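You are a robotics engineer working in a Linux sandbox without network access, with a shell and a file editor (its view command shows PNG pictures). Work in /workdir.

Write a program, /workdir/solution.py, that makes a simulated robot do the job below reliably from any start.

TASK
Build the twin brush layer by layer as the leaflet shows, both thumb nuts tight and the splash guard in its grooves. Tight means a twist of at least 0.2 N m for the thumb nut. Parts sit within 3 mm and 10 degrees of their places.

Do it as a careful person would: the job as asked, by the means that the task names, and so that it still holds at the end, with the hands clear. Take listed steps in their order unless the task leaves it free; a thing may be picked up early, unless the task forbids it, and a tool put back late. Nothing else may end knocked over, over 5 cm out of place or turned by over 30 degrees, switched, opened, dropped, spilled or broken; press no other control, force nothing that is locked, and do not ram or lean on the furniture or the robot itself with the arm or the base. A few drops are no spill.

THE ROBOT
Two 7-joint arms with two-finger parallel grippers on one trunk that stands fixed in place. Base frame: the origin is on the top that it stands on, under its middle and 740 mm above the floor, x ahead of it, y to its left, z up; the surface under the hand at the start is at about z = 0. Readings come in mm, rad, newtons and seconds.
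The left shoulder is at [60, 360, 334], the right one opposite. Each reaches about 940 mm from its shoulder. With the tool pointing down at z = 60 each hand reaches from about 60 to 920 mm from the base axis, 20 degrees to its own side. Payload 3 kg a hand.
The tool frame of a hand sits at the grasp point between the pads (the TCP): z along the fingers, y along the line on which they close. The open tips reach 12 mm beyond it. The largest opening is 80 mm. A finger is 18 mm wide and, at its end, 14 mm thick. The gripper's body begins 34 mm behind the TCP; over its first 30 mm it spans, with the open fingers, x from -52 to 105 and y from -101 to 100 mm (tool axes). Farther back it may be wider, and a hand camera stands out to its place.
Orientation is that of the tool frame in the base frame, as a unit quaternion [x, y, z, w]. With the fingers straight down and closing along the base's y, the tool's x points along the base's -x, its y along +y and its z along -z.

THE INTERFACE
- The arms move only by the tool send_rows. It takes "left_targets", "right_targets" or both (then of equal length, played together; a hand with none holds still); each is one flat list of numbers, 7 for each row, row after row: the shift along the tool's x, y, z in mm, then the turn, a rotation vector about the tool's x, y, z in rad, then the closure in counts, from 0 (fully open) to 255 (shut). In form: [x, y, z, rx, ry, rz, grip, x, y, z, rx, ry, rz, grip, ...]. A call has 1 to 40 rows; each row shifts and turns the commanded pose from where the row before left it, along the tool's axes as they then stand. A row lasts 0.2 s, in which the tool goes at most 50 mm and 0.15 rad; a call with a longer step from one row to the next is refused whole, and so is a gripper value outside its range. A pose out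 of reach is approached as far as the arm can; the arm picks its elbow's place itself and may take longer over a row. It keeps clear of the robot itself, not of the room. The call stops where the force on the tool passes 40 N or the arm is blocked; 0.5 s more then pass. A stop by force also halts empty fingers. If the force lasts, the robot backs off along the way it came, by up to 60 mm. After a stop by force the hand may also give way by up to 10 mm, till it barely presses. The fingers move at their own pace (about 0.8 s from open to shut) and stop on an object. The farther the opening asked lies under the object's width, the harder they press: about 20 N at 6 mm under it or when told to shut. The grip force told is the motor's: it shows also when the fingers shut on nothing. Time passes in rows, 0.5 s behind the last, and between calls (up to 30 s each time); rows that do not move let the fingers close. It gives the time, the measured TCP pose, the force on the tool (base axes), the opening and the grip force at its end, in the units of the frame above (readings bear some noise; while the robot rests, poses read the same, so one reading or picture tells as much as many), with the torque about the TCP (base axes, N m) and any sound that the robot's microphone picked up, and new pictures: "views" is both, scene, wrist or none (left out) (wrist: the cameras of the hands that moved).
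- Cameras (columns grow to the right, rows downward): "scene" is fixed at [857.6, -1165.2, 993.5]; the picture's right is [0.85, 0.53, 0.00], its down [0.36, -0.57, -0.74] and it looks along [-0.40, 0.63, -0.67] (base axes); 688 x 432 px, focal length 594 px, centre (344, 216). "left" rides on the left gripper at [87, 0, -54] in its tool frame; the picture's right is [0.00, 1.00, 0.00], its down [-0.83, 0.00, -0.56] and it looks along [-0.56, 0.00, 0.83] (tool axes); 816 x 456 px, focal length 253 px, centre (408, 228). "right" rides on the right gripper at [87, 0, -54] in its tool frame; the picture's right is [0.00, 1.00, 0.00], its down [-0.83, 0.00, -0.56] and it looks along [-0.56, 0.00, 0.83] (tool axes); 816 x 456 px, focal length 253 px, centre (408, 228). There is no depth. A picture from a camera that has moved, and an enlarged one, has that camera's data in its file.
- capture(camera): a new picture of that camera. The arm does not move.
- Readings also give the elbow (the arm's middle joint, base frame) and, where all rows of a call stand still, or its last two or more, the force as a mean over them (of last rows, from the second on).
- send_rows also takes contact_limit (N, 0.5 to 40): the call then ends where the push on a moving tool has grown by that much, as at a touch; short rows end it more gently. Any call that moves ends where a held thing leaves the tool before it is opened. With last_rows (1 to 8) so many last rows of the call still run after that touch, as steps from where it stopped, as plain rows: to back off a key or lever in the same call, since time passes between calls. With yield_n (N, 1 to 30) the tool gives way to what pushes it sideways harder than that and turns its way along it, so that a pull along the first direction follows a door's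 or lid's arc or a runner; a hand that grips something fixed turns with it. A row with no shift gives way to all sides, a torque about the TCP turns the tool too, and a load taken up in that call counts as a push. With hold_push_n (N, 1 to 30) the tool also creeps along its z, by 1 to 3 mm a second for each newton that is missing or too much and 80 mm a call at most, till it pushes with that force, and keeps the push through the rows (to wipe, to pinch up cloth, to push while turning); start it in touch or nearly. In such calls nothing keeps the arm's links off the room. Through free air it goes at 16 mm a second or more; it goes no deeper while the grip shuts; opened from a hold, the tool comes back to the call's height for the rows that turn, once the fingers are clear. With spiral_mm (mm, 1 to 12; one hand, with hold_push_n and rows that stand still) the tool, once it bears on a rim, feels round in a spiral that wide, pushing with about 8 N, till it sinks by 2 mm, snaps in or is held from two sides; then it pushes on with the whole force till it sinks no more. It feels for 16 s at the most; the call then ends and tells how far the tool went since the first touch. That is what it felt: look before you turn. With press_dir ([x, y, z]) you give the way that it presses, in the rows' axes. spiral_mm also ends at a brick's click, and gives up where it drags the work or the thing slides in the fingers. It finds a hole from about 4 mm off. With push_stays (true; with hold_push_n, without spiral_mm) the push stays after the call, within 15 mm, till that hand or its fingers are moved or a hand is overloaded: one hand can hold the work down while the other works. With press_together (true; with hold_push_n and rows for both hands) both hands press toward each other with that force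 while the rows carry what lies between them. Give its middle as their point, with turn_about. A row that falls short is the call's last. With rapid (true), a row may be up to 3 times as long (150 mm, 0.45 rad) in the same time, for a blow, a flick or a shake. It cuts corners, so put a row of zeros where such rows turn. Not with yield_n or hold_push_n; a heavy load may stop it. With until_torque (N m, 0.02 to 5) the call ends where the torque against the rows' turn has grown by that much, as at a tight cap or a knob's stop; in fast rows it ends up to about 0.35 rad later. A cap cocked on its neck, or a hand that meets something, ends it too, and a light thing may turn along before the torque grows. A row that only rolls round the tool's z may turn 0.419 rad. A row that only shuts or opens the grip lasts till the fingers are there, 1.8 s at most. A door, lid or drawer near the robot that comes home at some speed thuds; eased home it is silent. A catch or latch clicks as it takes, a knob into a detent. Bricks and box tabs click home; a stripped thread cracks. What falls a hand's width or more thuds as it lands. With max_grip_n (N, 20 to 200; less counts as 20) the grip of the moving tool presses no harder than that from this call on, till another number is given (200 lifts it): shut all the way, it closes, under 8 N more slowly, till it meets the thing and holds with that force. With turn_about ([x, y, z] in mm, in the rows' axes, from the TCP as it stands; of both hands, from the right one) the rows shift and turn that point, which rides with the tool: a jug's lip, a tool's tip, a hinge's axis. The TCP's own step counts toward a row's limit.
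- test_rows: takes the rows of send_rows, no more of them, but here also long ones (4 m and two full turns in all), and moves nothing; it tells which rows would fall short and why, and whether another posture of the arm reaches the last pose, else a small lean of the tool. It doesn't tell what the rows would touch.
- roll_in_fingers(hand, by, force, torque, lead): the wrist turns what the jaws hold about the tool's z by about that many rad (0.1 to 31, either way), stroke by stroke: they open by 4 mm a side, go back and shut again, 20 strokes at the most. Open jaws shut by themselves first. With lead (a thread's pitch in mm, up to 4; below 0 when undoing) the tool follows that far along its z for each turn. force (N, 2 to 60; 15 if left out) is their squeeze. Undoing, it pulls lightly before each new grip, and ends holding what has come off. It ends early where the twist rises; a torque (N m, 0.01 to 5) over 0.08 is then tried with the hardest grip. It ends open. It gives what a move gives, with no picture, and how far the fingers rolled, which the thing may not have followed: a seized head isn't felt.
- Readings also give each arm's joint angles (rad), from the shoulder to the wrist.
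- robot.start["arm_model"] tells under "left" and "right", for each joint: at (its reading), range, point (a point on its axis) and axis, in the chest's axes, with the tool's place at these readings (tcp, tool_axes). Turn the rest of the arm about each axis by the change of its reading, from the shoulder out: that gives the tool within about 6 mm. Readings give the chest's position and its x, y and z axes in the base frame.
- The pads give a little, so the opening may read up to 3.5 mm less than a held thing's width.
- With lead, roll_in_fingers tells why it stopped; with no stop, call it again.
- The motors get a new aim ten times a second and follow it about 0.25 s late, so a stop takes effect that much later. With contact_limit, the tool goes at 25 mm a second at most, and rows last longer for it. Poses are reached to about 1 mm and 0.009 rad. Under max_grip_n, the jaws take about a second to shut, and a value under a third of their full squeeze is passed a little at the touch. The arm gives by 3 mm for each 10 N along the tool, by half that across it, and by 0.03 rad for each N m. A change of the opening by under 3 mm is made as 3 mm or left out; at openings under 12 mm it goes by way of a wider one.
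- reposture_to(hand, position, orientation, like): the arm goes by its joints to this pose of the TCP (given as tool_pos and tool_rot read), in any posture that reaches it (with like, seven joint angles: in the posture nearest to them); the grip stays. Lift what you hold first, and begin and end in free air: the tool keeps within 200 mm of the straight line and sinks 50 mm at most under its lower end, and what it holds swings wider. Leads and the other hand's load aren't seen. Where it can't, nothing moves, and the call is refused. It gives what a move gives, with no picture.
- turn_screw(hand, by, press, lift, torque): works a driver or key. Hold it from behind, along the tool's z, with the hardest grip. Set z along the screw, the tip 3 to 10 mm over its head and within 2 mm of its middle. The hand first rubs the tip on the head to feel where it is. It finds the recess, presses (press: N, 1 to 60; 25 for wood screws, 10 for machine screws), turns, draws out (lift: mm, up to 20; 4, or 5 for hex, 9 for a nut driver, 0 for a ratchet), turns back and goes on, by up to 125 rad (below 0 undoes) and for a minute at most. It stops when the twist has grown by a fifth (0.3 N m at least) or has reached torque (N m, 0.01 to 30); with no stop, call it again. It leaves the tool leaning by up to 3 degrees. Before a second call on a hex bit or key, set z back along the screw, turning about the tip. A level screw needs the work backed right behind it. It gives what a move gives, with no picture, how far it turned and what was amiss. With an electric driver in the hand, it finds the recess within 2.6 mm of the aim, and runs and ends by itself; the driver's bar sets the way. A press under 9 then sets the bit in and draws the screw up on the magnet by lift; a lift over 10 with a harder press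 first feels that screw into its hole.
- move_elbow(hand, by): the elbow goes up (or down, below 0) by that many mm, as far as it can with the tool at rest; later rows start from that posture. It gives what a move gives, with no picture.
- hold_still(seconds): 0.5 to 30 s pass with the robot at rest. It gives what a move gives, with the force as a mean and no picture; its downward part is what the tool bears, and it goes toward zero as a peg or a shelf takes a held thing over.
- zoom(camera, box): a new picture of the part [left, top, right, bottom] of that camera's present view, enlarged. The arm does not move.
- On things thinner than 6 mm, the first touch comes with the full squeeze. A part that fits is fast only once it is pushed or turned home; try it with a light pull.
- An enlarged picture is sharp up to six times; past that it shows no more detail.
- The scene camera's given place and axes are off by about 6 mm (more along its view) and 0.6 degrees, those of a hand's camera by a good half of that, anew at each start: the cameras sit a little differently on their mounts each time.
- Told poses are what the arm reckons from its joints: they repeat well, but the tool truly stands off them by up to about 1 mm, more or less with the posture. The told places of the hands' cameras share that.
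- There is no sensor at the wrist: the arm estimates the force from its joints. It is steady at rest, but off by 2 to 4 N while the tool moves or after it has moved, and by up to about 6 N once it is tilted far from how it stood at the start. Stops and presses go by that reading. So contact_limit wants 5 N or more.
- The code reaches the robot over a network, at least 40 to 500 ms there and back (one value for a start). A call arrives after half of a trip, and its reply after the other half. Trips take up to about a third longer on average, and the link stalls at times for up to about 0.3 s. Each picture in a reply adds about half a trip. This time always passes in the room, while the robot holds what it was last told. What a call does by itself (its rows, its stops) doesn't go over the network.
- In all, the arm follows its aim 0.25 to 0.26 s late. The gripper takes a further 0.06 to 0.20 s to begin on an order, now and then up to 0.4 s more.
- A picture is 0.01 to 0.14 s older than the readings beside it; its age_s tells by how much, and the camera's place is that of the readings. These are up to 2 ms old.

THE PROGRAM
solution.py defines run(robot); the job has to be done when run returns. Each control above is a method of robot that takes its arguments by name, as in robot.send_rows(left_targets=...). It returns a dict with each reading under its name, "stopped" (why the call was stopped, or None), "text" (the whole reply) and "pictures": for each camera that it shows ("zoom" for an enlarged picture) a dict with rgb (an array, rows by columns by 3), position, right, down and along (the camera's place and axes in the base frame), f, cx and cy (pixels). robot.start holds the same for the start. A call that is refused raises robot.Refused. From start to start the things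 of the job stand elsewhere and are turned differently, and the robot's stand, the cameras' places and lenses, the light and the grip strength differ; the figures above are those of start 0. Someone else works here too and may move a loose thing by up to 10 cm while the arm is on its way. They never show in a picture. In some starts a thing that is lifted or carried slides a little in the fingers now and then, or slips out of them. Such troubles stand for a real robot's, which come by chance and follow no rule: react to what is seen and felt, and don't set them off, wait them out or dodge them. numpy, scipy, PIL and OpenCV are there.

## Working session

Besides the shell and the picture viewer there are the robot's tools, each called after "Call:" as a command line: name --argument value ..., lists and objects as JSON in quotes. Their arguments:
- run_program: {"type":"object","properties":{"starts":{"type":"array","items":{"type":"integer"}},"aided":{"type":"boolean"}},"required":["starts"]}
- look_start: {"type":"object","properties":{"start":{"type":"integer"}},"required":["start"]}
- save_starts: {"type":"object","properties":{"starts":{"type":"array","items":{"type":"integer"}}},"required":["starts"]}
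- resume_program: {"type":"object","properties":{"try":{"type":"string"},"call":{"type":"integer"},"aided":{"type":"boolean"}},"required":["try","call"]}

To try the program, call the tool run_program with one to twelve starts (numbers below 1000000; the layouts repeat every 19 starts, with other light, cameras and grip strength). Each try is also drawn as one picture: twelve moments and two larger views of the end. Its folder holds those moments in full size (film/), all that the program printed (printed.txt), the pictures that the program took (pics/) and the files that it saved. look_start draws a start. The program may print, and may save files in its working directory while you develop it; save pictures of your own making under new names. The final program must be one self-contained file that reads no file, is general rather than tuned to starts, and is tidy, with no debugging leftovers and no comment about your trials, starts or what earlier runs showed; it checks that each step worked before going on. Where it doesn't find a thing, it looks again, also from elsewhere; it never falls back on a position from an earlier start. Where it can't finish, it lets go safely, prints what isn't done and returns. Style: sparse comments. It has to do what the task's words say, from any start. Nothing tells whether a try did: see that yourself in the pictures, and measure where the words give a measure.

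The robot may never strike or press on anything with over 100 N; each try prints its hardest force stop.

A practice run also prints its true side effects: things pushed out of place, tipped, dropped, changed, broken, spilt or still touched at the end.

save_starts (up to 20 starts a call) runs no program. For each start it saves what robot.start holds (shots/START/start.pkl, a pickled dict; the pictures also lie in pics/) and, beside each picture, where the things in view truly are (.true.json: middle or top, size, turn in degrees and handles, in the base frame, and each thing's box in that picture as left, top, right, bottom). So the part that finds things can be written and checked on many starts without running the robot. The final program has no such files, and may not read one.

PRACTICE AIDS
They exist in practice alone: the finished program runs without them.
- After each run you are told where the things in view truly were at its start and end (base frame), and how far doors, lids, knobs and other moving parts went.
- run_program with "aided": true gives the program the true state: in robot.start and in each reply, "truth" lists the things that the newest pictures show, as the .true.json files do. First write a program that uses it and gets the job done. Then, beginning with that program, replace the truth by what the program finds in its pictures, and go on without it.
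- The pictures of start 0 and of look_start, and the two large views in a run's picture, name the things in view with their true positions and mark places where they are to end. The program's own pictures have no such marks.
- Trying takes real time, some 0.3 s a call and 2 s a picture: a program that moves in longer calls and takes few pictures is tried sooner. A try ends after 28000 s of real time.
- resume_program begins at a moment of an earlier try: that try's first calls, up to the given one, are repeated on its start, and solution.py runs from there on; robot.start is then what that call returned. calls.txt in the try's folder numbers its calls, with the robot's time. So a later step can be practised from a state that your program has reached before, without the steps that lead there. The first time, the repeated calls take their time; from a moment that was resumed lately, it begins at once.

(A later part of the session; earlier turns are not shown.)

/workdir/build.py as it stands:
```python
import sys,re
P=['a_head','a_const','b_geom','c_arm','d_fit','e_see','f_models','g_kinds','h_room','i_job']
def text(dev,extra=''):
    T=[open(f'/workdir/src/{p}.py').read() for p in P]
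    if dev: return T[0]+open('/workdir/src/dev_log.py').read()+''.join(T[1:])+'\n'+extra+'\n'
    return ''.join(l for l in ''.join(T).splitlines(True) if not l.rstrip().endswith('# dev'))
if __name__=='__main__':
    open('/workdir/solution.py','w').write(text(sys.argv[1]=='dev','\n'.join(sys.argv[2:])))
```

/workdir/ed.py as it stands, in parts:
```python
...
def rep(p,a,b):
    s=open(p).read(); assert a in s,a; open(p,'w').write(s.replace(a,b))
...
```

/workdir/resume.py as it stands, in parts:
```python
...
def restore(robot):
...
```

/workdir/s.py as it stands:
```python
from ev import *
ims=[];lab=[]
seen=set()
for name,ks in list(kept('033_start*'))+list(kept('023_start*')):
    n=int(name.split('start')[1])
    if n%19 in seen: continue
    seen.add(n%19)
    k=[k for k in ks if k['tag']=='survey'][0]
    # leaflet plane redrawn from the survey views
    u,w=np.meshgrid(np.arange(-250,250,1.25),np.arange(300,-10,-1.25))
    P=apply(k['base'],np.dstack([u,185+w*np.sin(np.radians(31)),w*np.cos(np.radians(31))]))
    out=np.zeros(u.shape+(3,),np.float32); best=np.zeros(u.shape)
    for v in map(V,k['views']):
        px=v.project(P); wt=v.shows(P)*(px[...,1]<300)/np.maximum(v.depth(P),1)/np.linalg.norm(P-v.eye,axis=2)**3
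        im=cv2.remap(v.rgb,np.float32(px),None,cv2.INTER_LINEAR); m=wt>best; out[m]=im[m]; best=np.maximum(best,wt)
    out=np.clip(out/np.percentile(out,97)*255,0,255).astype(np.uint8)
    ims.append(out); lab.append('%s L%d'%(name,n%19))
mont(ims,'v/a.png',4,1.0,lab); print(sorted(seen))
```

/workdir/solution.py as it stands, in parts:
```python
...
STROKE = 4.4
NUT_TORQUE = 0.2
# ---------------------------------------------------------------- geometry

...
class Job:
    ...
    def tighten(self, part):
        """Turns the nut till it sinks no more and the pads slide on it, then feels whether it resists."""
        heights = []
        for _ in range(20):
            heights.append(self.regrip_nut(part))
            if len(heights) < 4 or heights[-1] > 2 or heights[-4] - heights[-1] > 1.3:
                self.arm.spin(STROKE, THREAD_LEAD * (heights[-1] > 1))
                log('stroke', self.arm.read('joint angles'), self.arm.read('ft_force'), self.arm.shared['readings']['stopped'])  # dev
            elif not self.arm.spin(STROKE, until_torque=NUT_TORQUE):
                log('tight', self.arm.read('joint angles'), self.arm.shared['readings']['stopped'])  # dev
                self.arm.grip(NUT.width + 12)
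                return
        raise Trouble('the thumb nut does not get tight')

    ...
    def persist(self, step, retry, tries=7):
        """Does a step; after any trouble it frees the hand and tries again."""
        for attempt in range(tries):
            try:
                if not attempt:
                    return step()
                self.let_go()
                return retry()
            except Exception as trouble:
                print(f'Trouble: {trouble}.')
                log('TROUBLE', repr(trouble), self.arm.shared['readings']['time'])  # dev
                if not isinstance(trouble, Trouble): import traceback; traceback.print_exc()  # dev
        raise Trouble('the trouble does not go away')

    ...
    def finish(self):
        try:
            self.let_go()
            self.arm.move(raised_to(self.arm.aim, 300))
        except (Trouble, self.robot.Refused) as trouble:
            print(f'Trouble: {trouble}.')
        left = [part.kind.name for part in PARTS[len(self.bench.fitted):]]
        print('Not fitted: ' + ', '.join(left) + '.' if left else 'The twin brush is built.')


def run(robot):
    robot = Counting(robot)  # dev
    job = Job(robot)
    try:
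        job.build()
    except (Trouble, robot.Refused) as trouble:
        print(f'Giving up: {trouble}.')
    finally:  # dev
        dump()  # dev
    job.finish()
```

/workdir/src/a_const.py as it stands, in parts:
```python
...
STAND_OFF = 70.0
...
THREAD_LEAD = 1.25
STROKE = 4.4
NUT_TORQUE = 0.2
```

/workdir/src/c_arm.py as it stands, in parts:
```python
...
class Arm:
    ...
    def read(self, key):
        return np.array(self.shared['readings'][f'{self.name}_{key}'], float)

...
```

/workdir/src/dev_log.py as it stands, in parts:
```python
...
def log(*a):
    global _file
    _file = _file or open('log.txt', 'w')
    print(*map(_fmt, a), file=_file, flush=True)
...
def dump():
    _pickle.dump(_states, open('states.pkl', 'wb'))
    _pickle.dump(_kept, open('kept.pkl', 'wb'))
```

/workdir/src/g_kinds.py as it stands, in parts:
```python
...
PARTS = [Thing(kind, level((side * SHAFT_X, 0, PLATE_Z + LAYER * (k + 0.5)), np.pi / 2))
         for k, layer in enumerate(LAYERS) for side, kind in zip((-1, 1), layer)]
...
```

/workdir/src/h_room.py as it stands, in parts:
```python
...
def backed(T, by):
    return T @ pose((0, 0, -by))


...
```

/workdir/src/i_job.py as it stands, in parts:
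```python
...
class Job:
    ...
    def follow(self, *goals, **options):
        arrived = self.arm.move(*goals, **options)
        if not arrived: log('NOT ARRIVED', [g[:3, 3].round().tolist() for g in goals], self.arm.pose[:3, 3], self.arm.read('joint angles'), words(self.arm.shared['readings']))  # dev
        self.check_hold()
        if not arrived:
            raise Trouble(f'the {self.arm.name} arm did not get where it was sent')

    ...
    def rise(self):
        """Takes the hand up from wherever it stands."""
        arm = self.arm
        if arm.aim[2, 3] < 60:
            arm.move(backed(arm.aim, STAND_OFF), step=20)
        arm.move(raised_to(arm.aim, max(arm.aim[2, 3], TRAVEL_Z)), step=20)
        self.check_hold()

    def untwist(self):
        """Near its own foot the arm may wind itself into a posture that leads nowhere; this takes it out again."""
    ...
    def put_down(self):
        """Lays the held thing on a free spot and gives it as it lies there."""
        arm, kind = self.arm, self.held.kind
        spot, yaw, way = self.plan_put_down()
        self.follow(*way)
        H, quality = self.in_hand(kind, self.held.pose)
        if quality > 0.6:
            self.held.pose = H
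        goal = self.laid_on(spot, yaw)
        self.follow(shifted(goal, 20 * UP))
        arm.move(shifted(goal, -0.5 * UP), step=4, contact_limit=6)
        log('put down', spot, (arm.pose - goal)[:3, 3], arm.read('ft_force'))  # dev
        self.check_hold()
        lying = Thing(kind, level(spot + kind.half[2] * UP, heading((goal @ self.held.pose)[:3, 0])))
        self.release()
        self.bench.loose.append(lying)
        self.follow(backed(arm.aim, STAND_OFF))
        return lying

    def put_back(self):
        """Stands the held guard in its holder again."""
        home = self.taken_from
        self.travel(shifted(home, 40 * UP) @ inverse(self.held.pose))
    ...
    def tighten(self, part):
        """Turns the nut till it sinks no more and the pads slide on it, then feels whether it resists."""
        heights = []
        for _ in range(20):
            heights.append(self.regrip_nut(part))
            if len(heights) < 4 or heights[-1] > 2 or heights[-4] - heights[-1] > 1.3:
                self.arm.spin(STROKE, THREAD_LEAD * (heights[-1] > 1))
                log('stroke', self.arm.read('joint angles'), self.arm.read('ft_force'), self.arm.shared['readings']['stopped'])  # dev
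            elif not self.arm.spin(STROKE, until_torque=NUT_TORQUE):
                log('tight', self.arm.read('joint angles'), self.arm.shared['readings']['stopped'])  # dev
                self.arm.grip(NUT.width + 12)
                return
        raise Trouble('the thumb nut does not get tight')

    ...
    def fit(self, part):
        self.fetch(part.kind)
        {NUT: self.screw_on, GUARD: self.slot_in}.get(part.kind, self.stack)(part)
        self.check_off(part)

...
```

```bash
cd /workdir && cat src/d_fit.py src/e_see.py src/f_models.py; cat lg.sh; cat ed.py; ls
```

```text
# ---------------------------------------------------------------- fitting outlines to pictures
# A model is a function of the eye's place (in the thing's axes) that gives rows [point, tangent] of its visible edges.

def line(a, b, step=2.0):
    a, b = np.array(a, float), np.array(b, float)
    count = max(2, int(round(np.linalg.norm(b - a) / step)))
    k = 0.08 + 0.84 * (np.arange(count)[:, None] + 0.5) / count
    return np.c_[a + k * (b - a), np.tile(unit(b - a), (count, 1))]


def polygon(corners, step=2.0):
    return np.vstack([line(a, b, step) for a, b in zip(corners, np.roll(corners, -1, 0))])


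def rectangle(x0, x1, y0, y1, z, step=3.0):
    return polygon(np.array([(x0, y0, z), (x1, y0, z), (x1, y1, z), (x0, y1, z)]), step)


def circle(radius, z, count=48, x=0.0):
    p = ring_points(1.0, 0.0, count)
    return np.c_[p * radius + (x, 0, z), np.cross(UP, p)]


def block(half, eye, step):
    """The edges of a box that the eye sees."""
    rows = []
    for axis in range(3):
        for signs in itertools.product((-1, 1), repeat=2):
            middle, reach = np.insert(signs, axis, 0) * half, np.eye(3)[axis] * half
            if np.any(np.sign(middle) * eye > half):
                rows.append(line(middle - reach, middle + reach, min(step, half[axis] / 2)))
    return np.vstack(rows)


def facing(rim, eye):
    """Those rows of a level, anticlockwise rim whose outer wall faces the eye."""
    return np.sum(np.cross(rim[:, 3:], UP) * (eye - rim[:, :3]), 1) > 0


def flanks(radius, bottom, top, eye, x=0.0, step=2.0):
    """The two outlines of an upright cylinder."""
    towards = eye - (x, 0, 0)
    spread = np.arccos(min(1.0, radius / max(np.hypot(*towards[:2]), 1e-6)))
    if spread < 0.5:
        return np.zeros((0, 6))
    feet = [np.array([x + radius * np.cos(a), radius * np.sin(a), 0]) for a in heading(towards) + np.array([spread, -spread])]
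    return np.vstack([line(p + bottom * UP, p + top * UP, step) for p in feet])


def beside_pole(edges, eye, x, radius, bottom, top):
    """Those rows that an upright pole at (x, 0) does not hide."""
    ray = eye - edges[:, :3]
    offset = (x, 0) - edges[:, :2]
    k = np.sum(offset * ray[:, :2], 1) / np.maximum(np.sum(ray[:, :2] ** 2, 1), 1e-6)
    k = np.clip(k, np.maximum((bottom - edges[:, 2]) / ray[:, 2], 0), np.maximum((top - edges[:, 2]) / ray[:, 2], 0))
    return (np.linalg.norm(k[:, None] * ray[:, :2] - offset, axis=1) > radius) | (edges[:, 2] > top)


def trace(view, edges, T):
    """Pixels and picture normals of edges placed by T."""
    points = apply(T, edges[:, :3])
    px = view.project(points)
    along = unit(view.project(points + 0.3 * edges[:, 3:] @ T[:3, :3].T) - px)
    return px, np.c_[-along[:, 1], along[:, 0]]


def visible(view, model, T):
    edges = model(apply(inverse(T), view.eye))
    return edges[view.shows(apply(T, edges[:, :3]))]


def pixels_per_mm(view, T):
    return view.f / max(float(view.depth(T[:3, 3])), 20.0)


def toned(view):
    if not hasattr(view, 'toned'):
        view.toned = cv2.GaussianBlur(np.sqrt(view.rgb.astype(np.float32) + 4), (0, 0), 1.0)
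    return view.toned


def edge_maps(view, shrink, bins=12):
    """For each direction, how clearly an edge with that normal lies at or near each pixel."""
    small = cv2.resize(toned(view), None, fx=1 / shrink, fy=1 / shrink, interpolation=cv2.INTER_AREA)
    gx, gy = (cv2.Sobel(small, cv2.CV_32F, *d, scale=1 / 8) for d in ((1, 0), (0, 1)))
    xx, xy, yy = (np.sum(a * b, 2) for a, b in ((gx, gx), (gx, gy), (gy, gy)))
    size = np.sqrt(xx + yy)
    clear = size / (size + 0.35) * (size > 0.75 * cv2.dilate(size, np.ones((3, 3), np.uint8)))
    angle = 0.5 * np.arctan2(2 * xy, xx - yy)
    maps = [clear * np.abs(np.cos(angle - k * np.pi / bins)) ** 12 for k in range(bins)]
    maps = [cv2.GaussianBlur(cv2.dilate(m, np.ones((2, 2), np.uint8)), (0, 0), 0.9) for m in maps]
    return np.stack(maps)


def search(views, model, guesses, shifts, keep, grain=0.7):
    """The best few of the guessed poses, each tried at all the shifts."""
    scores = np.zeros((len(guesses), len(shifts)))
    for view in views:
        shrink = max(1.0, grain * pixels_per_mm(view, guesses[0]))
        maps = np.pad(edge_maps(view, shrink), ((0, 0), (1, 1), (1, 1)))
        bins, height, width = maps.shape
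        for score, T in zip(scores, guesses):
            edges = model(apply(inverse(T), view.eye))
            edges = edges[np.linspace(0, len(edges) - 1, min(len(edges), 140)).astype(int)]
            direction = np.round(heading(trace(view, edges, T)[1].T) * bins / np.pi).astype(int) % bins
            px = (view.project(apply(T, edges[:, :3]) + shifts[:, None]) + 0.5) / shrink + 1.25
            x, y = np.clip(px, 0, (width - 1, height - 1)).astype(int).transpose(2, 0, 1)
            score += maps[direction, y, x].mean(1)
    return [shifted(guesses[k], shifts[scores[k].argmax()]) for k in np.argsort(-scores.max(1))[:keep]]


def match(view, edges, T, reach):
    """For each edge row the nearest strong picture edge within reach (px): place, normal, weight."""
    px, normal = trace(view, edges, T)
    steps = np.arange(-np.ceil(reach) - 2, np.ceil(reach) + 3)
    profile = 0
    for side in (-2, 0, 2):
        at = (px + side * normal[:, ::-1] * (1, -1))[:, None] + steps[:, None] * normal[:, None]
        profile = profile + cv2.remap(toned(view), at.astype(np.float32), None, cv2.INTER_LINEAR,
                                      borderMode=cv2.BORDER_REPLICATE) / 3
    slope = np.linalg.norm(profile[:, 2:] - profile[:, :-2], axis=2) / 2
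    before, here, after = slope[:, :-2], slope[:, 1:-1], slope[:, 2:]
    worth = (here >= before) * (here > after) * here / (here + 0.5) * np.exp(-0.5 * (steps[2:-2] / (0.8 * reach)) ** 2)
    at = (np.arange(len(px)), worth.argmax(1))
    bend = np.minimum(before[at] - 2 * here[at] + after[at], -1e-6)
    offset = steps[2:-2][at[1]] + np.clip(0.5 * (before[at] - after[at]) / bend, -0.5, 0.5)
    weight = (worth[at] > 0) * here[at] ** 2 / (here[at] ** 2 + 0.2 ** 2)
    return px + offset[:, None] * normal, normal, weight


def support(view, model, T):
    """The share of the model's edges that the picture bears out."""
    edges = visible(view, model, T)
    if len(edges) < 12:
        return 0.0
    tolerance = max(1.0, 0.15 * pixels_per_mm(view, T))
    target, normal, weight = match(view, edges, T, 2 * tolerance)
    miss = np.sum((trace(view, edges, T)[0] - target) * normal, 1)
    whole = len(model(apply(inverse(T), view.eye)))
    return float(np.sum(weight * np.exp(-0.5 * (miss / tolerance) ** 2)) / max(len(edges), 0.7 * whole))


def refine(views, model, T, reaches=(1.6, 1.0, 0.6, 0.4, 0.3), free=(0, 1, 2, 3, 4, 5)):
    """Pulls the model onto the picture edges; reaches in mm, free among its own shifts and turns."""
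    free = list(free)
    for reach in reaches:
        rows, misses = [], []
        for view in views:
            edges = visible(view, model, T)
            if len(edges) < 12:
                continue
            pixels = max(2.0, reach * pixels_per_mm(view, T))
            target, normal, weight = match(view, edges, T, pixels)
            miss = np.sum((target - trace(view, edges, T)[0]) * normal, 1)
            weight = np.sqrt(weight / (1 + (miss / (0.35 * pixels)) ** 2))
            q = (apply(T, edges[:, :3]) - view.eye) @ view.camera[:3, :3]
            pull = np.c_[normal, -np.sum(normal * q[:, :2], 1) / q[:, 2]] * view.f / q[:, 2:]
            pull = pull @ view.camera[:3, :3].T @ T[:3, :3]
            rows.append(np.c_[pull, np.cross(edges[:, :3], pull)][:, free] * weight[:, None])
            misses.append(miss * weight)
        if not rows:
            break
        J, miss = np.vstack(rows), np.concatenate(misses)
        change = np.zeros(6)
        change[free] = np.linalg.solve(J.T @ J + np.diag(np.repeat([0.1, 40.0], 3)[free]), J.T @ miss)
        T = T @ pose(change[:3], change[3:])
    return T


def best_fit(views, model, guesses, shifts, keep=3, grain=0.7, free=(0, 1, 2, 3, 4, 5)):
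    """The pose that the pictures bear out best, and how well."""
    reaches = (2.5 * grain, 1.6 * grain, 1.0, 0.6, 0.4, 0.3)
    fits = [refine(views, model, T, reaches, free) for T in search(views, model, guesses, shifts, keep, grain)]
    return max(((T, np.mean([support(view, model, T) for view in views])) for T in fits), key=lambda fit: fit[1])


# ---------------------------------------------------------------- spotting things by colour

class Plan:
    """A picture redrawn as seen from straight above, on a lattice of points."""

    def __init__(self, view, points):
        self.step = gap(points[0, 0], points[0, 1])
        self.seen = view.shows(points, 0)
        self.steep = self.seen & (unit(points - view.eye)[..., 2] < -0.55)
        rgb = cv2.remap(np.float32(view.rgb), np.float32(view.project(points)), None, cv2.INTER_LINEAR,
                        borderMode=cv2.BORDER_REPLICATE)
        self.r, self.g, self.b = np.log(rgb + 6).transpose(2, 0, 1)

    def offsets(self, radius):
        count = int(radius / self.step)
        return np.mgrid[-count:count + 1, -count:count + 1] * self.step

    def mean(self, values, mask):
        kernel = np.float32(mask) / np.sum(mask)
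        return cv2.filter2D(np.float32(values * self.seen), -1, kernel, borderType=cv2.BORDER_CONSTANT)

    def around(self, values, inner, outer):
        r = np.hypot(*self.offsets(outer))
        return self.mean(values, (r >= inner) & (r <= outer))

    def excess(self, values, width):
        """By how much each patch that is narrower than width stands out from its surroundings."""
        return cv2.morphologyEx(values, cv2.MORPH_TOPHAT, np.uint8(np.hypot(*self.offsets(width / 2)) <= width / 2))

    def likeness(self, kind):
        r, g, b, around = self.r, self.g, self.b, self.around
        yellow = ramp(self.excess(np.maximum(g - b, 0.2), 34), 0.15, 0.45) * ramp(r - g, 0.75, 0.55)
        if kind == 'base':
            return around(ramp(np.minimum(g - r, 3 * (g - b) + 0.4), 0.1, 0.6), 0, 50)
        if kind in ('blue ring', 'yellow ring'):
            colour = yellow if kind == 'yellow ring' else ramp(b - r, 0.35, 0.8)
            return around(colour, 16, 26) - around(colour, 36, 44) - 0.6 * around(colour, 0, 11)
        if kind == 'thumb nut':
            return around(yellow, 5, 11) - 2 * around(yellow, 22, 32)
        if kind == 'bridge bar':
            return 2.3 * around(ramp(r - g - np.maximum(g - b, 0), 0.2, 0.5), 0, 42)
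        if kind == 'spacer':
            white = ramp(self.excess(b, 30), 0.1, 0.45) * ramp(np.abs(b - r), 0.8, 0.5)
            return around(white, 9, 16) - around(white, 22, 28) - 0.3 * around(white, 0, 5)
        ridge, (y, x) = ramp(self.excess(b, 12), 0.03, 0.25), self.offsets(64)
        strips = [(np.abs(x * np.sin(a) - y * np.cos(a)) < 1.8) & (np.hypot(x, y) < 64) for a in np.radians(np.arange(0, 180, 4))]
        return np.max([self.mean(ridge, strip) for strip in strips], 0) - around(ridge, 0, 64)


def lattice(across, along, z, step):
    u, v = np.meshgrid(np.arange(*across, step), np.arange(*along, step))
    return np.dstack([u, v, np.full(u.shape, float(z))])


def peaks(points, score, least, apart):
    """The places where the score is highest, best first."""
    score, found = score.copy(), []
    while score.max() > least:
        found.append(points[np.unravel_index(score.argmax(), score.shape)])
        score[np.linalg.norm(points - found[-1], axis=2) < apart] = -np.inf
    return found


# ---------------------------------------------------------------- the things' outlines

def base_model(eye, covered=(PLATE_Z, PLATE_Z)):
    """The base with its posts and its shafts, which are covered up to these heights."""
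    plate = rectangle(-73.0, 73.0, -45.0, 60.2, 24.2, 7.0)
    rows = [plate[~facing(plate, eye)]]
    for side, built in zip((-1, 1), covered):
        x = side * SHAFT_X
        corners = ring_points(7.04, SHOULDER_Z, 12)[1::2] + (x, 0, 0)
        flats = np.vstack([line(a, b, 2.0) for a, b in zip(corners, np.roll(corners, -1, 0))])
        front = facing(flats, eye)
        if built < SHOULDER_Z - 10:
            turning = front[::len(flats) // 6] != np.roll(front[::len(flats) // 6], 1)
            rows += [flats[front]] + [line(c, c + (built + 5 - SHOULDER_Z) * UP, 5.0) for c in corners[turning]]
        if built < TIP_Z - 10:
            rows += [flanks(4.06, max(built + 2, 128), TIP_Z - 3, eye, x), circle(3.06, TIP_Z, 20, x)]
        else:
            middle = np.array([x, 0, built - NUT.half[2]])
            rows.append(nut_model(eye - middle)[::3] + (*middle, 0, 0, 0))
        for outline in ([(57, 43), (72, 43), (72, 57.2), (57, 57.2)], [(57, 46.35), (66.25, 46.35), (66.25, 54.35), (57, 54.35)]):
            rows += [line((side * a[0], a[1], POST_Z), (side * b[0], b[1], POST_Z), 2.2) for a, b in zip(outline, outline[1:])]
    rows = np.vstack(rows)
    for side, built in zip((-1, 1), covered):
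        if built > PLATE_Z:
            rows = rows[beside_pole(rows, eye, side * SHAFT_X, 30.0, PLATE_Z, min(built, SHOULDER_Z + 6))]
    return rows


def hex_hole():
    return np.vstack([polygon(ring_points(8.9, 7.0, 6), 1.7), polygon(ring_points(7.4, 5.5, 6), 1.5)])


def ring_model(eye):
    near = facing(circle(14.7, 7), eye)
    return np.vstack([hex_hole(), circle(14.85, 6.7)[~near], circle(14.6, 6.8)[near]])


def spacer_model(eye):
    foot = circle(17.5, -6.6)
    return np.vstack([hex_hole(), circle(17.4, 6.75), foot[facing(foot, eye)], flanks(17.5, -5, 5, eye)])


def nut_model(eye):
    near = facing(circle(13.1, 0), eye)
    rims = [circle(13.1, z)[near] for z in (8.15, -1.9)]
    return np.vstack([circle(12.0, 9.05), circle(4.32, 9.0, 32), *rims, flanks(13.1, -1, 6, eye, step=1.5)])


def bar_model(eye):
    holes = [circle(5.0, 4.5, 24, side * SHAFT_X) for side in (-1, 1)]
    return np.vstack([block(BAR_HALF - 0.08, eye, 5.0), *holes])


def guard_model(eye):
    edges = block(GUARD_HALF - 0.2, eye, 5.0)
    edges = edges[(edges[:, 2] > -45) | (np.abs(edges[:, 0]) > 45)]
    if abs(eye[1]) > 20 or np.linalg.norm(eye) > 240:
        return edges
    # Seen edge-on, only its corners tell where it is within its own plane.
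    x, y, z = (GUARD_HALF - 0.2) * (np.sign(eye[0]), 1, 1)
    ends = [((x, -z), (x, 20 - z)), ((x, z), (x, z - 8)), ((x, z), (0.9 * x, z)), ((-x, z), (-0.7 * x, z))]
    sides = [line((a[0], side, a[1]), (b[0], side, b[1]), gap(a, b) / 5) for a, b in ends for side in (-y, y)]
    return np.vstack([edges[::3], *sides, *[edges[np.abs(edges[:, 4]) > 0.9]] * 5])


#!/bin/bash
for d in runs/$1_start*; do echo "== $d $(tail -1 $d/printed.txt)"; grep -n -E "TROUBLE|NOT ARR|STOPPED|BLOCKER|ANOMALY|GO FAIL" $d/log.txt | cut -c1-${2:-260}; done
def sub(p,a,b,new):
    s=open(p).read(); i=s.index(a); j=s.index(b,i+1) if b else len(s)
    open(p,'w').write(s[:i]+new+s[j:])
def rep(p,a,b):
    s=open(p).read(); assert a in s,a; open(p,'w').write(s.replace(a,b))
M,J,R,G,K,A,E,F,B=['/workdir/src/%s.py'%n for n in 'f_models i_job h_room g_kinds a_const c_arm e_see d_fit b_geom'.split()]
__pycache__
ba.pkl
ba.py
basefit.pkl
build.py
dv.py
ed.py
ev.py
ev1.py
fitbase.py
fitdisc.py
hard.pkl
lg.sh
lib0.py
mont.py
pics
plan_all.py
resume.py
runs
s.py
shots
sim_all.py
solution.py
src
src_023
start0
t2.py
tri.py
v
x
```

```bash
cd /workdir && grep -n -E "stroke|tight|regrip|on base thumb|ANOMALY" runs/033_start21/log.txt | cut -c1-330 | head -70; cat src/dev_phys.py | head -60; ls x
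```

```text
236:on base thumb nut 0.74 [0.0 -0.4 7.1]
237:regrip [-0.6 -0.0 -0.1] [-0.1 -0.2 0.5 2.8 0.2 0.5 -3.0] 25.40 [35.9] [-0.5 -1.5 0.3]
238:stroke [-0.8 -0.5 1.3 2.8 0.8 0.7 1.0] [0.8 1.3 0.1] None
239:on base thumb nut 0.79 [-0.1 -0.5 6.0]
240:regrip [0.3 -0.3 1.1] [-0.2 -0.2 0.6 2.8 0.2 0.5 -2.6] 25.10 [36.2] [1.9 1.9 0.1]
241:stroke [-0.8 -0.5 1.3 2.8 0.9 0.7 1.4] [-2.4 2.1 5.7] None
242:on base thumb nut 0.81 [-0.3 -0.5 5.3]
243:regrip [0.4 -0.5 0.6] [-0.2 -0.2 0.6 2.8 0.2 0.5 -2.5] 25.10 [36.3] [-0.2 -1.4 0.5]
244:stroke [-0.9 -0.5 1.4 2.8 0.9 0.7 1.4] [-3.1 3.7 4.4] None
245:on base thumb nut 0.76 [-0.0 -0.4 4.2]
246:regrip [-0.3 0.1 -0.2] [-0.2 -0.2 0.5 2.8 0.2 0.5 -2.5] 25.10 [35.8] [0.6 -1.2 0.6]
247:stroke [-0.9 -0.5 1.4 2.8 0.8 0.7 1.4] [0.2 -0.3 0.4] None
248:on base thumb nut 0.78 [-0.1 -0.5 3.3]
249:regrip [0.6 -0.1 0.2] [-0.2 -0.2 0.5 2.8 0.2 0.5 -2.5] 25.40 [36.1] [-0.4 -1.8 0.4]
250:stroke [-0.9 -0.5 1.4 2.8 0.8 0.7 1.4] [-0.6 3.3 3.3] None
251:on base thumb nut 0.77 [-0.2 -0.2 2.5]
252:regrip [-0.6 0.3 -0.3] [-0.2 -0.2 0.6 2.8 0.2 0.5 -2.5] 25.10 [35.8] [-1.0 -0.1 0.9]
253:stroke [-0.9 -0.5 1.4 2.8 0.8 0.7 1.4] [1.7 -3.2 1.2] None
254:on base thumb nut 0.73 [0.1 -0.2 1.7]
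255:regrip [-0.1 0.2 0.1] [-0.2 -0.2 0.6 2.8 0.2 0.5 -2.5] 25.10 [36.0] [-0.8 -0.1 0.9]
256:stroke [-0.9 -0.5 1.3 2.8 0.8 0.7 1.4] [2.5 0.4 0.8] None
257:on base thumb nut 0.76 [0.0 -0.3 1.0]
258:regrip [-0.1 0.4 -0.5] [-0.2 -0.2 0.6 2.8 0.2 0.5 -2.6] 25.10 [35.8] [0.0 -0.1 0.3]
259:stroke [-0.8 -0.5 1.3 2.8 0.8 0.7 1.4] [1.6 1.4 0.7] None
260:on base thumb nut 0.72 [0.1 0.1 0.4]
261:regrip [0.5 -0.1 0.2] [-0.2 -0.2 0.6 2.8 0.2 0.5 -2.6] 25.10 [36.1] [-1.0 -1.9 0.7]
262:stroke [-0.8 -0.5 1.3 2.8 0.8 0.7 1.4] [-3.8 2.3 0.7] None
263:on base thumb nut 0.77 [-0.1 0.1 0.2]
264:regrip [-0.3 -0.2 0.7] [-0.2 -0.2 0.6 2.8 0.2 0.5 -2.6] 24.80 [36.0] [-1.0 -2.2 2.6]
265:ANOMALY call 562 send_rows t 640.20 [408.9, -232.9, 150.3] [-0.215, -0.185, 0.611, 2.806, 0.223, 0.503, -2.143] stops so far: 1, the hardest at 40 N / stopped in row 3 (right hand): the force on the tool passed its limit at 40 N (the readings are from after the stop); the commanded pose is now the measured one
266:stroke [-0.2 -0.2 0.6 2.8 0.2 0.5 -2.1] [-2.7 -1.8 3.2] stopped in row 3 (right hand): the force on the tool passed its limit at 40 N (the readings are from after the stop); the commanded pose is now the measured one
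267:on base thumb nut 0.80 [-1.2 -0.4 0.1]
268:regrip [-0.6 -0.0 0.0] [-0.1 -0.2 0.5 2.8 0.2 0.5 -2.9] 25.40 [36.1] [1.0 -0.5 -0.1]
269:tight [-0.1 -0.2 0.5 2.8 0.2 0.5 -2.7] stopped in row 2 (right hand): the torque grew by the amount asked; the commanded pose is now the measured one
270:on base thumb nut 0.79 [-1.0 -1.0 0.8]
282:on base thumb nut 0.74 [0.2 0.6 7.2]
283:regrip [-0.4 0.0 0.7] [-0.3 -0.1 0.6 2.7 0.1 0.5 -2.8] 25.10 [35.7] [-0.5 -0.9 2.0]
284:stroke [-0.9 -0.3 1.3 2.7 0.5 0.6 1.3] [-2.6 0.7 7.3] None
285:on base thumb nut 0.76 [0.4 0.3 6.2]
286:regrip [0.2 0.1 0.7] [-0.3 -0.1 0.5 2.7 0.1 0.5 -2.7] 24.80 [35.7] [-1.9 -0.6 1.1]
287:stroke [-0.9 -0.3 1.2 2.7 0.5 0.6 1.4] [-2.1 -0.2 4.7] None
288:on base thumb nut 0.70 [0.4 0.5 5.3]
289:regrip [-0.5 -0.2 1.0] [-0.3 -0.1 0.5 2.7 0.1 0.5 -2.7] 25.10 [35.6] [-0.8 3.7 3.7]
290:stroke [-0.9 -0.3 1.2 2.7 0.5 0.6 1.4] [-0.7 0.8 4.7] None
291:on base thumb nut 0.74 [0.4 0.2 4.3]
292:regrip [-0.0 0.2 0.0] [-0.3 -0.1 0.5 2.7 0.1 0.5 -2.7] 24.80 [35.6] [1.7 1.3 1.1]
293:stroke [-0.9 -0.3 1.2 2.7 0.5 0.6 1.4] [1.7 0.0 0.1] None
294:on base thumb nut 0.77 [0.3 0.5 3.4]
295:regrip [0.6 -0.1 -0.3] [-0.3 -0.1 0.5 2.7 0.1 0.5 -2.7] 25.10 [35.5] [0.9 -1.3 0.3]
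296:stroke [-0.9 -0.2 1.2 2.7 0.4 0.5 1.5] [0.7 5.4 1.4] None
297:on base thumb nut 0.74 [0.6 0.3 2.7]
298:regrip [-0.6 0.3 0.2] [-0.3 -0.1 0.5 2.7 0.1 0.5 -2.8] 25.40 [35.8] [0.8 -1.8 0.7]
299:stroke [-0.9 -0.2 1.2 2.7 0.4 0.5 1.4] [0.1 -1.2 6.0] None
300:on base thumb nut 0.73 [0.6 0.8 1.8]
301:regrip [0.7 -0.4 -0.2] [-0.3 -0.1 0.6 2.7 0.1 0.5 -2.8] 25.10 [36.5] [0.7 0.4 0.6]
302:stroke [-0.9 -0.2 1.2 2.7 0.4 0.5 1.4] [-0.8 4.8 0.9] None
303:on base thumb nut 0.78 [0.6 0.6 1.0]
304:regrip [-0.4 -0.0 -0.5] [-0.3 -0.1 0.6 2.7 0.1 0.5 -2.8] 25.10 [36.7] [-0.2 -0.1 0.8]
305:stroke [-0.9 -0.2 1.2 2.7 0.4 0.5 1.4] [1.9 1.6 1.0] None
306:on base thumb nut 0.77 [0.5 0.7 0.2]
307:regrip [-0.5 -0.0 0.2] [-0.3 -0.1 0.6 2.7 0.1 0.5 -2.8] 25.40 [36.0] [0.6 -1.1 0.4]
308:stroke [-0.8 -0.2 1.1 2.7 0.3 0.5 1.4] [0.3 3.1 1.5] None
309:on base thumb nut 0.69 [0.9 0.5 0.3]
310:regrip [0.4 0.1 -0.1] [-0.3 -0.1 0.6 2.7 0.1 0.5 -2.8] 25.40 [35.6] [0.4 -1.0 0.4]
311:stroke [-0.8 -0.2 1.1 2.7 0.3 0.5 1.4] [-3.3 -0.7 0.3] None
312:on base thumb nut 0.67 [0.8 0.5 0.3]
313:regrip [-0.4 -0.1 0.0] [-0.2 -0.1 0.5 2.7 0.1 0.5 -2.8] 25.10 [36.0] [0.3 1.7 0.1]
314:tight [-0.3 -0.1 0.6 2.7 0.1 0.5 -2.8] stopped in row 2 (right hand): the torque grew by the amount asked; the commanded pose is now the measured one
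315:on base thumb nut 0.75 [0.3 -0.1 1.0]
import pickle, time
def run(robot):
    shared={'readings':robot.start}; t0=time.time()
    L,R=Arm(robot,'left',shared),Arm(robot,'right',shared)
    truth=robot.start['truth']
    bar=[t for t in truth if t['name']=='bridge bar'][0]
    B=level((427.8,-251.0,0),np.radians(-45))
    data={}
    def keep(name,v): data[name]=v.__dict__; pickle.dump(data,open('phys.pkl','wb'))
    def at(u,v,z,yaw): return hand_pose(apply(B,(u,v,z)),np.radians(yaw-45))
    def mv(a,*g,**o):
        if not a.move(*g,**o): print('short',g[-1][:3,3].round(),a.pose[:3,3].round(1),a.shared['readings']['stopped'])
    def snd():
        t=shared['readings']['text']; print('   |',[l for l in t.split('\n') if 'sound' in l.lower() or 'thud' in l.lower() or 'hear' in l.lower()])
    mv(L,raised_to(L.pose,400),hand_pose((280,260,420),np.pi))
    mv(R,raised_to(R.pose,330),at(0,0,210,180)); R.raise_elbow()
    truth=robot.capture(camera='scene')['truth']
    easy=[t for t in truth if t['tilt']==0 and gap(t['centre'],R.shoulder)>290 and t['centre'][0]>300 and gap(t['centre'],(283,35))>170]
    hp=lambda T:apply(T,grid((-35,35),(-35,35),(0,0),step=100))
    for k,(name,s) in enumerate([('blue',-1),('spacer',1),('spacer',-1),('yellow',1)]):
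        t=[t for t in easy if t['name'].startswith(name)][0]; easy.remove(t)
        c=np.array(t['centre']); dia=t['size'][1]
        y=heading(c-R.shoulder)+np.pi+0.3
        if gap(c,B[:3,3])<140: y=np.radians(135)
        G=hand_pose(c+(0,0,7),y)
        R.width=dia+14
        mv(R,raised_to(G,195),raised_to(G,90)); keep('pre%d'%k,R.zoom(c+grid((-42,42),(-42,42),(5,5),step=100)))
        mv(R,raised_to(G,45),G); keep('low%d'%k,R.look())
        R.grip(dia-8); print(name,'opening',R.opening,R.read('finger_force'))
        g=R.pose; P=level(c,np.radians(t['yaw'])); H=inverse(g)@P
        mv(R,raised_to(G,195)); keep('held%d'%k,R.zoom(hp(R.pose@H))); print('lifted',R.opening)
        opts=[B@level((26*s,0,0),j*np.pi/3)@inverse(H) for j in range(6)]
        T=min(opts,key=lambda T:abs(wrap(yaw_and_tilt(T)[0]-np.radians(135))))
        mv(R,raised_to(T,195),raised_to(T,165)); keep('over%d'%k,R.look())
        mv(R,raised_to(T,115),step=10,contact_limit=10); print('down',R.pose[:3,3],R.read('ft_force')); keep('on%d'%k,R.look())
        R.grip(dia+12); snd()
        mv(R,raised_to(T,195)); snd()
        r=robot.capture(camera='right'); print([ (q['centre'],q['yaw']) for q in r['truth'] if gap(q['centre'],B[:3,3])<40])
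    c=np.array(bar['centre']); G=hand_pose(c+(0,0,4),np.radians(135)); R.width=45
    mv(R,raised_to(G,195),raised_to(G,60),G); R.grip(15); print('bar',R.opening)
    T=at(0,0,195,180); mv(R,raised_to(G,195),T); keep('barheld',R.look())
    mv(R,raised_to(T,160)); mv(R,raised_to(T,120),step=10,contact_limit=10); print('bar down',R.pose[:3,3]); R.grip(45); mv(R,T)
    keep('baron',R.zoom(apply(B,grid((-60,60),(-40,40),(110,150),step=200))))
    mv(R,at(330,30,195,180))
    r=robot.capture(camera='right'); print([q for q in r['truth'] if 'nut' in q['name']])
    t=[q for q in r['truth'] if 'nut' in q['name']][0]
    c=np.array(t['centre']); G=hand_pose(c+(0,0,9),np.radians(135)); R.width=42
    mv(R,raised_to(G,195),raised_to(G,80)); keep('prenut',R.zoom(c+grid((-25,25),(-25,25),(5,5),step=100)))
    mv(R,G); R.grip(15); print('nut',R.opening)
    T=at(26,0,195,180); mv(R,raised_to(G,195),T); keep('nutheld',R.zoom(hp(R.pose@pose((0,0,5)))))
    mv(R,raised_to(T,170)); mv(R,raised_to(T,150),step=4,contact_limit=6); print('nut down',R.pose[:3,3]); keep('nuton',R.look())
    for i in range(3):
        r=robot.roll_in_fingers(hand='right',by=31,force=15,torque=0.3,lead=1.25); R.note(r); print(r['text']); keep('roll%d'%i,R.look())
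    print('real',time.time()-t0,shared['readings']['time'])
nut1.py
nut2.py
nut3.py
nut4.py
nut5.py
r1.py
r2.py
r3.py
r4.py
```

```bash
cd /workdir && cat x/nut3.py x/nut5.py resume.py; ls runs | tr '\n' ' ' | cut -c1-2500
```

```text
def run(robot):
    J = restore(robot); robot = J.robot; arm = J.arm; arm.width = 40
    def roll(by, **o):
        T = arm.aim @ level((0, 0, 0), by)
        r = robot.send_rows(**arm.rows([T]), **o); arm.shared['readings'] = r; arm.aim = T
        return arm.read('torque')[2]
    def pic(): robot.zoom(camera='right', box=[370, 270, 446, 350])
    try:
        arm.go(hand_pose(apply(J.bench.base, PARTS[15].place) + (-0.6, 0.3, 8), yaw_and_tilt(arm.aim)[0]))
        for k in range(8): roll(-0.4)
        for limit in (200, 20):
            d = []
            for k in range(6):
                arm.width = 34; free = [roll(0.0, max_grip_n=limit) for _ in range(4)][1:]
                arm.width = 0; roll(0.0); roll(0.0); roll(0.08)
                load = [roll(0.04) for _ in range(3)]; pic()
                d += [np.mean(free), np.mean(load)]
            log('limit', limit, 'force', arm.read('finger_force'), np.array(d) * 100, 'twist', np.mean(d[1::2]) - np.mean(d[::2]))
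        roll(0.0, max_grip_n=200); roll(0.0)
        log('undo', np.array([roll(-0.08) for _ in range(40)]) * 100); pic()
        log('redo', np.array([roll(0.08) for _ in range(48)]) * 100); pic()
        arm.grip(40); log('free', np.array([roll(0.0) for _ in range(8)]) * 100)
    finally:
        dump()
def run(robot):
    J = restore(robot); robot = J.robot; arm = J.arm; arm.width = 40
    place = apply(J.bench.base, PARTS[15].place) + (-0.6, 0.3, 8)
    def yaw():
        for k in range(3):
            t = [t for t in robot.capture(camera='right')['truth'] if 'nut' in t['name'] and t['centre'][2] > 100]
            if t: return t[0]['yaw']
            arm.go(shifted(arm.aim, 8 * UP))
        return np.nan
    def home(dx=0, dz=0):
        arm.grip(40, max_grip_n=200); arm.wind(-1.6)
        T = hand_pose(place + dz * UP, yaw_and_tilt(arm.aim)[0]) @ pose((dx, 0, 0))
        for _ in range(2): arm.aim = arm.pose; arm.go(T)
    try:
        home(); log('yaw', yaw())
        def loosen():
            home(); arm.wind(0); arm.grip(0); arm.spin(-1.4, turn=0.15); home()
        for k in range(3):
            loosen(); y0 = yaw(); home(); arm.grip(0); tq = []
            for j in range(18):
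                arm.spin(0.1); tq.append(arm.read('torque')[2])
            arm.grip(40); log('curve from', y0, np.array(tq) * 100, 'free', arm.read('torque')[2] * 100, 'end', yaw())
        for limit, dx, dz, turn in ((20, 0, 0, 0.1), (20, 0, 0, 0.4), (20, 0, 4, 0.1), (20, 0, -3, 0.1), (20, 1.5, 0, 0.1), (20, 0, 7, 0.1), (26, 0, 0, 0.1), (32, 0, 0, 0.1), (200, 0, 0, 0.4)):
            loosen(); y0 = yaw(); home(dx, dz); arm.grip(0, max_grip_n=limit); arm.grip(0); f = arm.read('finger_force')
            arm.spin(3.2, turn=turn); arm.grip(40)
            log('variant', limit, dx, dz, turn, f, 'from', y0, 'to', yaw())
    finally:
        dump()
"""python3 resume.py RUN STATE_INDEX|call=N script.py -> dev solution that goes on from a saved state"""
import sys,pickle,base64,zlib,numpy as np,build,os
def slim(start):
    s={k:v for k,v in start.items() if k not in('pictures','truth','text')}
    s['pictures']={n:{k:(v.shape if k=='rgb' else v) for k,v in p.items()} for n,p in start['pictures'].items()}
    return s
def write(state,script):
    blob=base64.b64encode(zlib.compress(pickle.dumps(state))).decode()
    extra=f'''
import base64 as _b, zlib as _z
_S=_pickle.loads(_z.decompress(_b.b64decode("{blob}")))
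def restore(robot):
    K={{k.name:k for k in(BLUE,YELLOW,SPACER,BAR,NUT,GUARD)}}
    now=robot.start; s=dict(_S['start']); s['pictures']={{n:{{**p,'rgb':np.zeros(p['rgb'],np.uint8)}} for n,p in s['pictures'].items()}}
    robot=Counting(robot,s); J=Job(robot)
    if 'right_tool_pos' not in now: now=robot.hold_still(seconds=0.5)
    J.arm.shared['readings']=now
    J.arm.aim=J.arm.pose
    J.arm.mount=_S['mount']; J.arm.width=_S['width']
    th=lambda t:Thing(K[t[0]],t[1])
    J.bench.base=_S['base']; J.bench.loose=[th(t) for t in _S['loose']]; J.bench.fitted=list(PARTS[:_S['fitted']])
    J.held=th(_S['held']) if _S['held'] else None; J.taken_from=_S.get('taken_from')
    return J
'''
    open('/workdir/solution.py','w').write(build.text(True,extra+open(script).read()))
if __name__=='__main__':
    run,idx,script=sys.argv[1:4]
    S=pickle.load(open(f'/workdir/runs/{run}/states.pkl','rb'))
    if idx=='list':
        for k,s in enumerate(S): print(k,s['call'],s['tag'])
    else:
        s=S[int(idx)]; print('resume at call',s['call'],s['tag']); write(s,script)
002_start2 003_start2 004_start2 005_start2 006_start2 007_start17 008_start17 009_start1 009_start13 009_start16 009_start4 009_start5 009_start9 010_start4 011_start0 011_start10 011_start12 011_start3 011_start7 011_start8 012_start4 013_start17 013_start5 013_start8 014_start17 014_start5 014_start8 015_start17 015_start5 016_start1 016_start17 016_start4 016_start5 017_start5 018_start5 019_start5 020_start5 021_start5 022_start5 023_start0 023_start1 023_start21 023_start22 023_start25 023_start28 023_start29 023_start30 023_start31 023_start32 023_start35 023_start4 024_start21 025_start31 026_start25 027_start25 028_start25 029_start1 030_start1 031_start4 032_start1 033_start1 033_start11 033_start14 033_start15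 033_start18 033_start20 033_start21 033_start23 033_start25 033_start26 033_start36 033_start6 
```

```bash
cd /workdir && python3 - <<'EOF'
from ed import *
rep(J,'''        """Turns the nut till it sinks no more and the pads slide on it, then feels whether it resists."""''','''        """Turns the nut till it sinks no more, well past the twist asked, then feels whether it resists."""''')
rep(J,"self.arm.spin(STROKE, THREAD_LEAD * (heights[-1] > 1))","self.arm.spin(STROKE, THREAD_LEAD * (heights[-1] > 1), until_torque=2 * NUT_TORQUE)")
rep(J,'''        self.follow(backed(arm.aim, STAND_OFF))
        return lying
''','''        self.follow(backed(arm.aim, STAND_OFF))
        if arm.twist > 1.3:
            self.rise()
            self.untwist()
        return lying
''')
EOF
python3 resume.py 033_start21 list x | tail -6
cat > x/nut6.py <<'EOF'
def run(robot):
    J = restore(robot); robot = J.robot; arm = J.arm
    def yaw():
        t = [t for t in robot.capture(camera='right')['truth'] if 'nut' in t['name'] and t['centre'][2] > 100]
        return [(q['centre'][2], q['yaw']) for q in t]
    orig = arm.spin
    n = [0]
    def spin(by, lead=0.0, turn=0.4, **o):
        if 'until_torque' in o:
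            n[0] += 1
            if n[0] in (2, 4, 6, 13, 15, 17): o['until_torque'] = 0.2
        r = orig(by, lead, turn, **o)
        if 'until_torque' in o: log('SPIN', n[0], o, r, arm.shared['readings']['stopped'], arm.read('torque') * 100, yaw())
        return r
    arm.spin = spin
    try:
        for part in PARTS[15:17]:
            n[0] = 0
            J.fit(part)
    finally:
        dump()
EOF
python3 resume.py 033_start21 15 x/nut6.py
```

```text
12 350 STEP blue ring [-26.   0. 116.]
13 412 STEP spacer [ 26.   0. 116.]
14 455 STEP bridge bar [  0.    0.  127.5]
15 478 STEP thumb nut [-26.   0. 141.]
16 576 STEP thumb nut [ 26.   0. 141.]
17 676 STEP splash guard [ 0.  50.3 75. ]
resume at call 478 STEP thumb nut [-26.   0. 141.]
```

Call:
resume_program --try "033_start21" --call 478 --aided true

```text
start 21: the program ran to its end; ended at 786 s after 228 calls; force stops 0; side effects: none; picture: runs/034_start21/film.png
truly, at the start (base frame, mm): blue brush ring middle [189.0, -160.0, 16.0], turned -111.0 degrees; spacer middle [596.0, -405.0, 16.0], turned -45.0 degrees; yellow brush ring middle [477.0, -407.0, 16.0], turned -34.0 degrees; spacer middle [525.0, -181.0, 16.0], turned -103.0 degrees; blue brush ring middle [463.0, -115.0, 16.0], turned -118.0 degrees; spacer middle [612.0, -243.0, 16.0], turned -39.0 degrees; yellow brush ring middle [550.0, -349.0, 16.0], turned -162.0 degrees; spacer middle [315.0, 95.0, 16.0], turned -20.0 degrees; blue brush ring middle [221.0, -353.0, 7.0], turned -112.0 degrees; spacer middle [633.0, -322.0, 16.0], turned 23.0 degrees; yellow brush ring middle [425.0, -468.0, 15.0], turned -140.0 degrees; blue brush ring middle [257.0, -95.0, 16.0], turned -166.0 degrees; spacer middle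 [660.0, -604.0, 16.0], turned -58.0 degrees; bridge bar middle [357.0, -322.0, 21.0], turned -45.0 degrees; splash guard middle [283.0, 35.0, 59.0], turned -45.0 degrees; thumb nut middle [185.0, 76.0, 18.0], turned -141.0 degrees
truly, at the end (base frame, mm): blue brush ring middle [409.0, -233.0, 88.0], turned -46.0 degrees; spacer middle [410.0, -233.0, 46.0], turned -45.0 degrees; yellow brush ring middle [446.0, -270.0, 74.0], turned -45.0 degrees; spacer middle [446.0, -270.0, 88.0], turned -165.0 degrees; blue brush ring middle [409.0, -233.0, 60.0], turned -165.0 degrees; spacer middle [409.0, -233.0, 74.0], turned -45.0 degrees; yellow brush ring middle [446.0, -270.0, 46.0], turned -165.0 degrees; blue brush ring middle [410.0, -233.0, 116.0], turned -46.0 degrees; spacer middle [446.0, -270.0, 60.0], turned 15.0 degrees; yellow brush ring middle [446.0, -269.0, 102.0], turned -105.0 degrees; spacer middle [446.0, -270.0, 116.0], turned 135.0 degrees; blue brush ring middle [409.0, -233.0, 32.0], turned 135.0 degrees; spacer middle [446.0, -270.0, 32.0], turned 15.0 degrees; bridge bar middle [427.0, -251.0, 127.0], turned -46.0 degrees; splash guard middle [283.0, 35.0, 59.0], turned -45.0 degrees; thumb nut middle [446.0, -270.0, 141.0], turned -25.0 degrees
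```

```bash
cd /workdir && grep -E "SPIN|ANOM|tight" runs/034_start21/log.txt | cut -c1-260; cat runs/034_start21/printed.txt | tail -3
```

```text
SPIN 1 {'until_torque': 0.4} True None [8.0 -10.0 33.0] []
SPIN 2 {'until_torque': 0.2} True None [10.0 -4.0 4.0] []
SPIN 3 {'until_torque': 0.4} True None [21.0 -4.0 9.0] []
SPIN 4 {'until_torque': 0.2} False stopped in row 3 (right hand): the torque grew by the amount asked; the commanded pose is now the measured one [13.0 3.0 29.0] []
SPIN 5 {'until_torque': 0.4} True None [-11.0 7.0 15.0] []
SPIN 6 {'until_torque': 0.2} True None [-5.0 -9.0 27.0] []
SPIN 7 {'until_torque': 0.4} True None [4.0 3.0 17.0] []
SPIN 8 {'until_torque': 0.4} True None [14.0 26.0 34.0] []
SPIN 9 {'until_torque': 0.4} False stopped in row 11 (right hand): the torque grew by the amount asked; the commanded pose is now the measured one [24.0 12.0 37.0] []
SPIN 10 {'until_torque': 0.4} False stopped in row 3 (right hand): the torque grew by the amount asked; the commanded pose is now the measured one [21.0 4.0 -12.0] []
SPIN 11 {'until_torque': 0.4} False stopped in row 7 (right hand): the torque grew by the amount asked; the commanded pose is now the measured one [4.0 5.0 27.0] []
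SPIN 12 {'until_torque': 0.2} False stopped in row 3 (right hand): the torque grew by the amount asked; the commanded pose is now the measured one [0.0 9.0 20.0] []
tight [-0.2 -0.2 0.6 2.8 0.2 0.5 -2.3] stopped in row 3 (right hand): the torque grew by the amount asked; the commanded pose is now the measured one
SPIN 1 {'until_torque': 0.4} True None [9.0 15.0 21.0] []
SPIN 2 {'until_torque': 0.2} False stopped in row 10 (right hand): the torque grew by the amount asked; the commanded pose is now the measured one [22.0 6.0 6.0] []
SPIN 3 {'until_torque': 0.4} True None [34.0 14.0 20.0] []
SPIN 4 {'until_torque': 0.2} False stopped in row 7 (right hand): the torque grew by the amount asked; the commanded pose is now the measured one [23.0 10.0 40.0] []
SPIN 5 {'until_torque': 0.4} True None [20.0 6.0 3.0] []
SPIN 6 {'until_torque': 0.2} True None [21.0 22.0 10.0] []
SPIN 7 {'until_torque': 0.4} True None [17.0 2.0 24.0] []
SPIN 8 {'until_torque': 0.4} True None [16.0 17.0 41.0] []
SPIN 9 {'until_torque': 0.4} False stopped in row 6 (right hand): the torque grew by the amount asked; the commanded pose is now the measured one [7.0 13.0 11.0] []
SPIN 10 {'until_torque': 0.4} False stopped in row 3 (right hand): the torque grew by the amount asked; the commanded pose is now the measured one [22.0 7.0 13.0] []
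SPIN 11 {'until_torque': 0.2} False stopped in row 2 (right hand): the torque grew by the amount asked; the commanded pose is now the measured one [14.0 -5.0 13.0] []
tight [-0.3 -0.1 0.5 2.7 0.1 0.5 -2.9] stopped in row 2 (right hand): the torque grew by the amount asked; the commanded pose is now the measured one
```

```bash
cd /workdir && python3 - <<'EOF'
from ed import *
rep(K,"NUT_TORQUE = 0.2\n","NUT_TORQUE, MOST_TORQUE, WRIST_FRICTION = 0.2, 0.7, 0.15\n")
rep(J,"until_torque=2 * NUT_TORQUE","until_torque=MOST_TORQUE")
rep(J,"until_torque=NUT_TORQUE)","until_torque=NUT_TORQUE + WRIST_FRICTION)")
rep(J,'''        except (Trouble, self.robot.Refused) as trouble:
            print(f'Trouble: {trouble}.')
        left =''','''        except Exception as trouble:
            print(f'Trouble: {trouble}.')
        left =''')
rep(J,'''    except (Trouble, robot.Refused) as trouble:
        print(f'Giving up: {trouble}.')
''','''    except Exception as trouble:
        print(f'Giving up: {trouble}.')
        if not isinstance(trouble, Trouble): import traceback; traceback.print_exc()  # dev
''')
EOF
python3 build.py final && python3 -m py_compile solution.py && tail -32 solution.py && wc solution.py && grep -n -E "log\(|keep\(|state\(|words\(|dump\(" solution.py; python3 build.py dev; python3 -m py_compile solution.py
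```

```text
    def clear_the_way(self):
        self.survey(BAR)
        self.make_room()

    def build(self):
        for arm in (self.idle_arm, self.arm):
            arm.go(raised_to(arm.aim, 400))
        self.idle_arm.go(hand_pose(PARKING, heading(PARKING - self.idle_arm.shoulder) + np.pi))
        self.find_base()
        self.calibrate()
        self.persist(self.clear_the_way, self.clear_the_way)
        for part in PARTS:
            self.persist(partial(self.fit, part), partial(self.refit, part))

    def finish(self):
        try:
            self.let_go()
            self.arm.move(raised_to(self.arm.aim, 300))
        except Exception as trouble:
            print(f'Trouble: {trouble}.')
        left = [part.kind.name for part in PARTS[len(self.bench.fitted):]]
        print('Not fitted: ' + ', '.join(left) + '.' if left else 'The twin brush is built.')


def run(robot):
    job = Job(robot)
    try:
        job.build()
    except Exception as trouble:
        print(f'Giving up: {trouble}.')
    job.finish()
 1512  8637 70305 solution.py
509:        self.r, self.g, self.b = np.log(rgb + 6).transpose(2, 0, 1)
925:                found.append(Grasp(T, hand, final, 2.5 * np.log(min(room, 3.0)) - awkward - strain - tried))
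```

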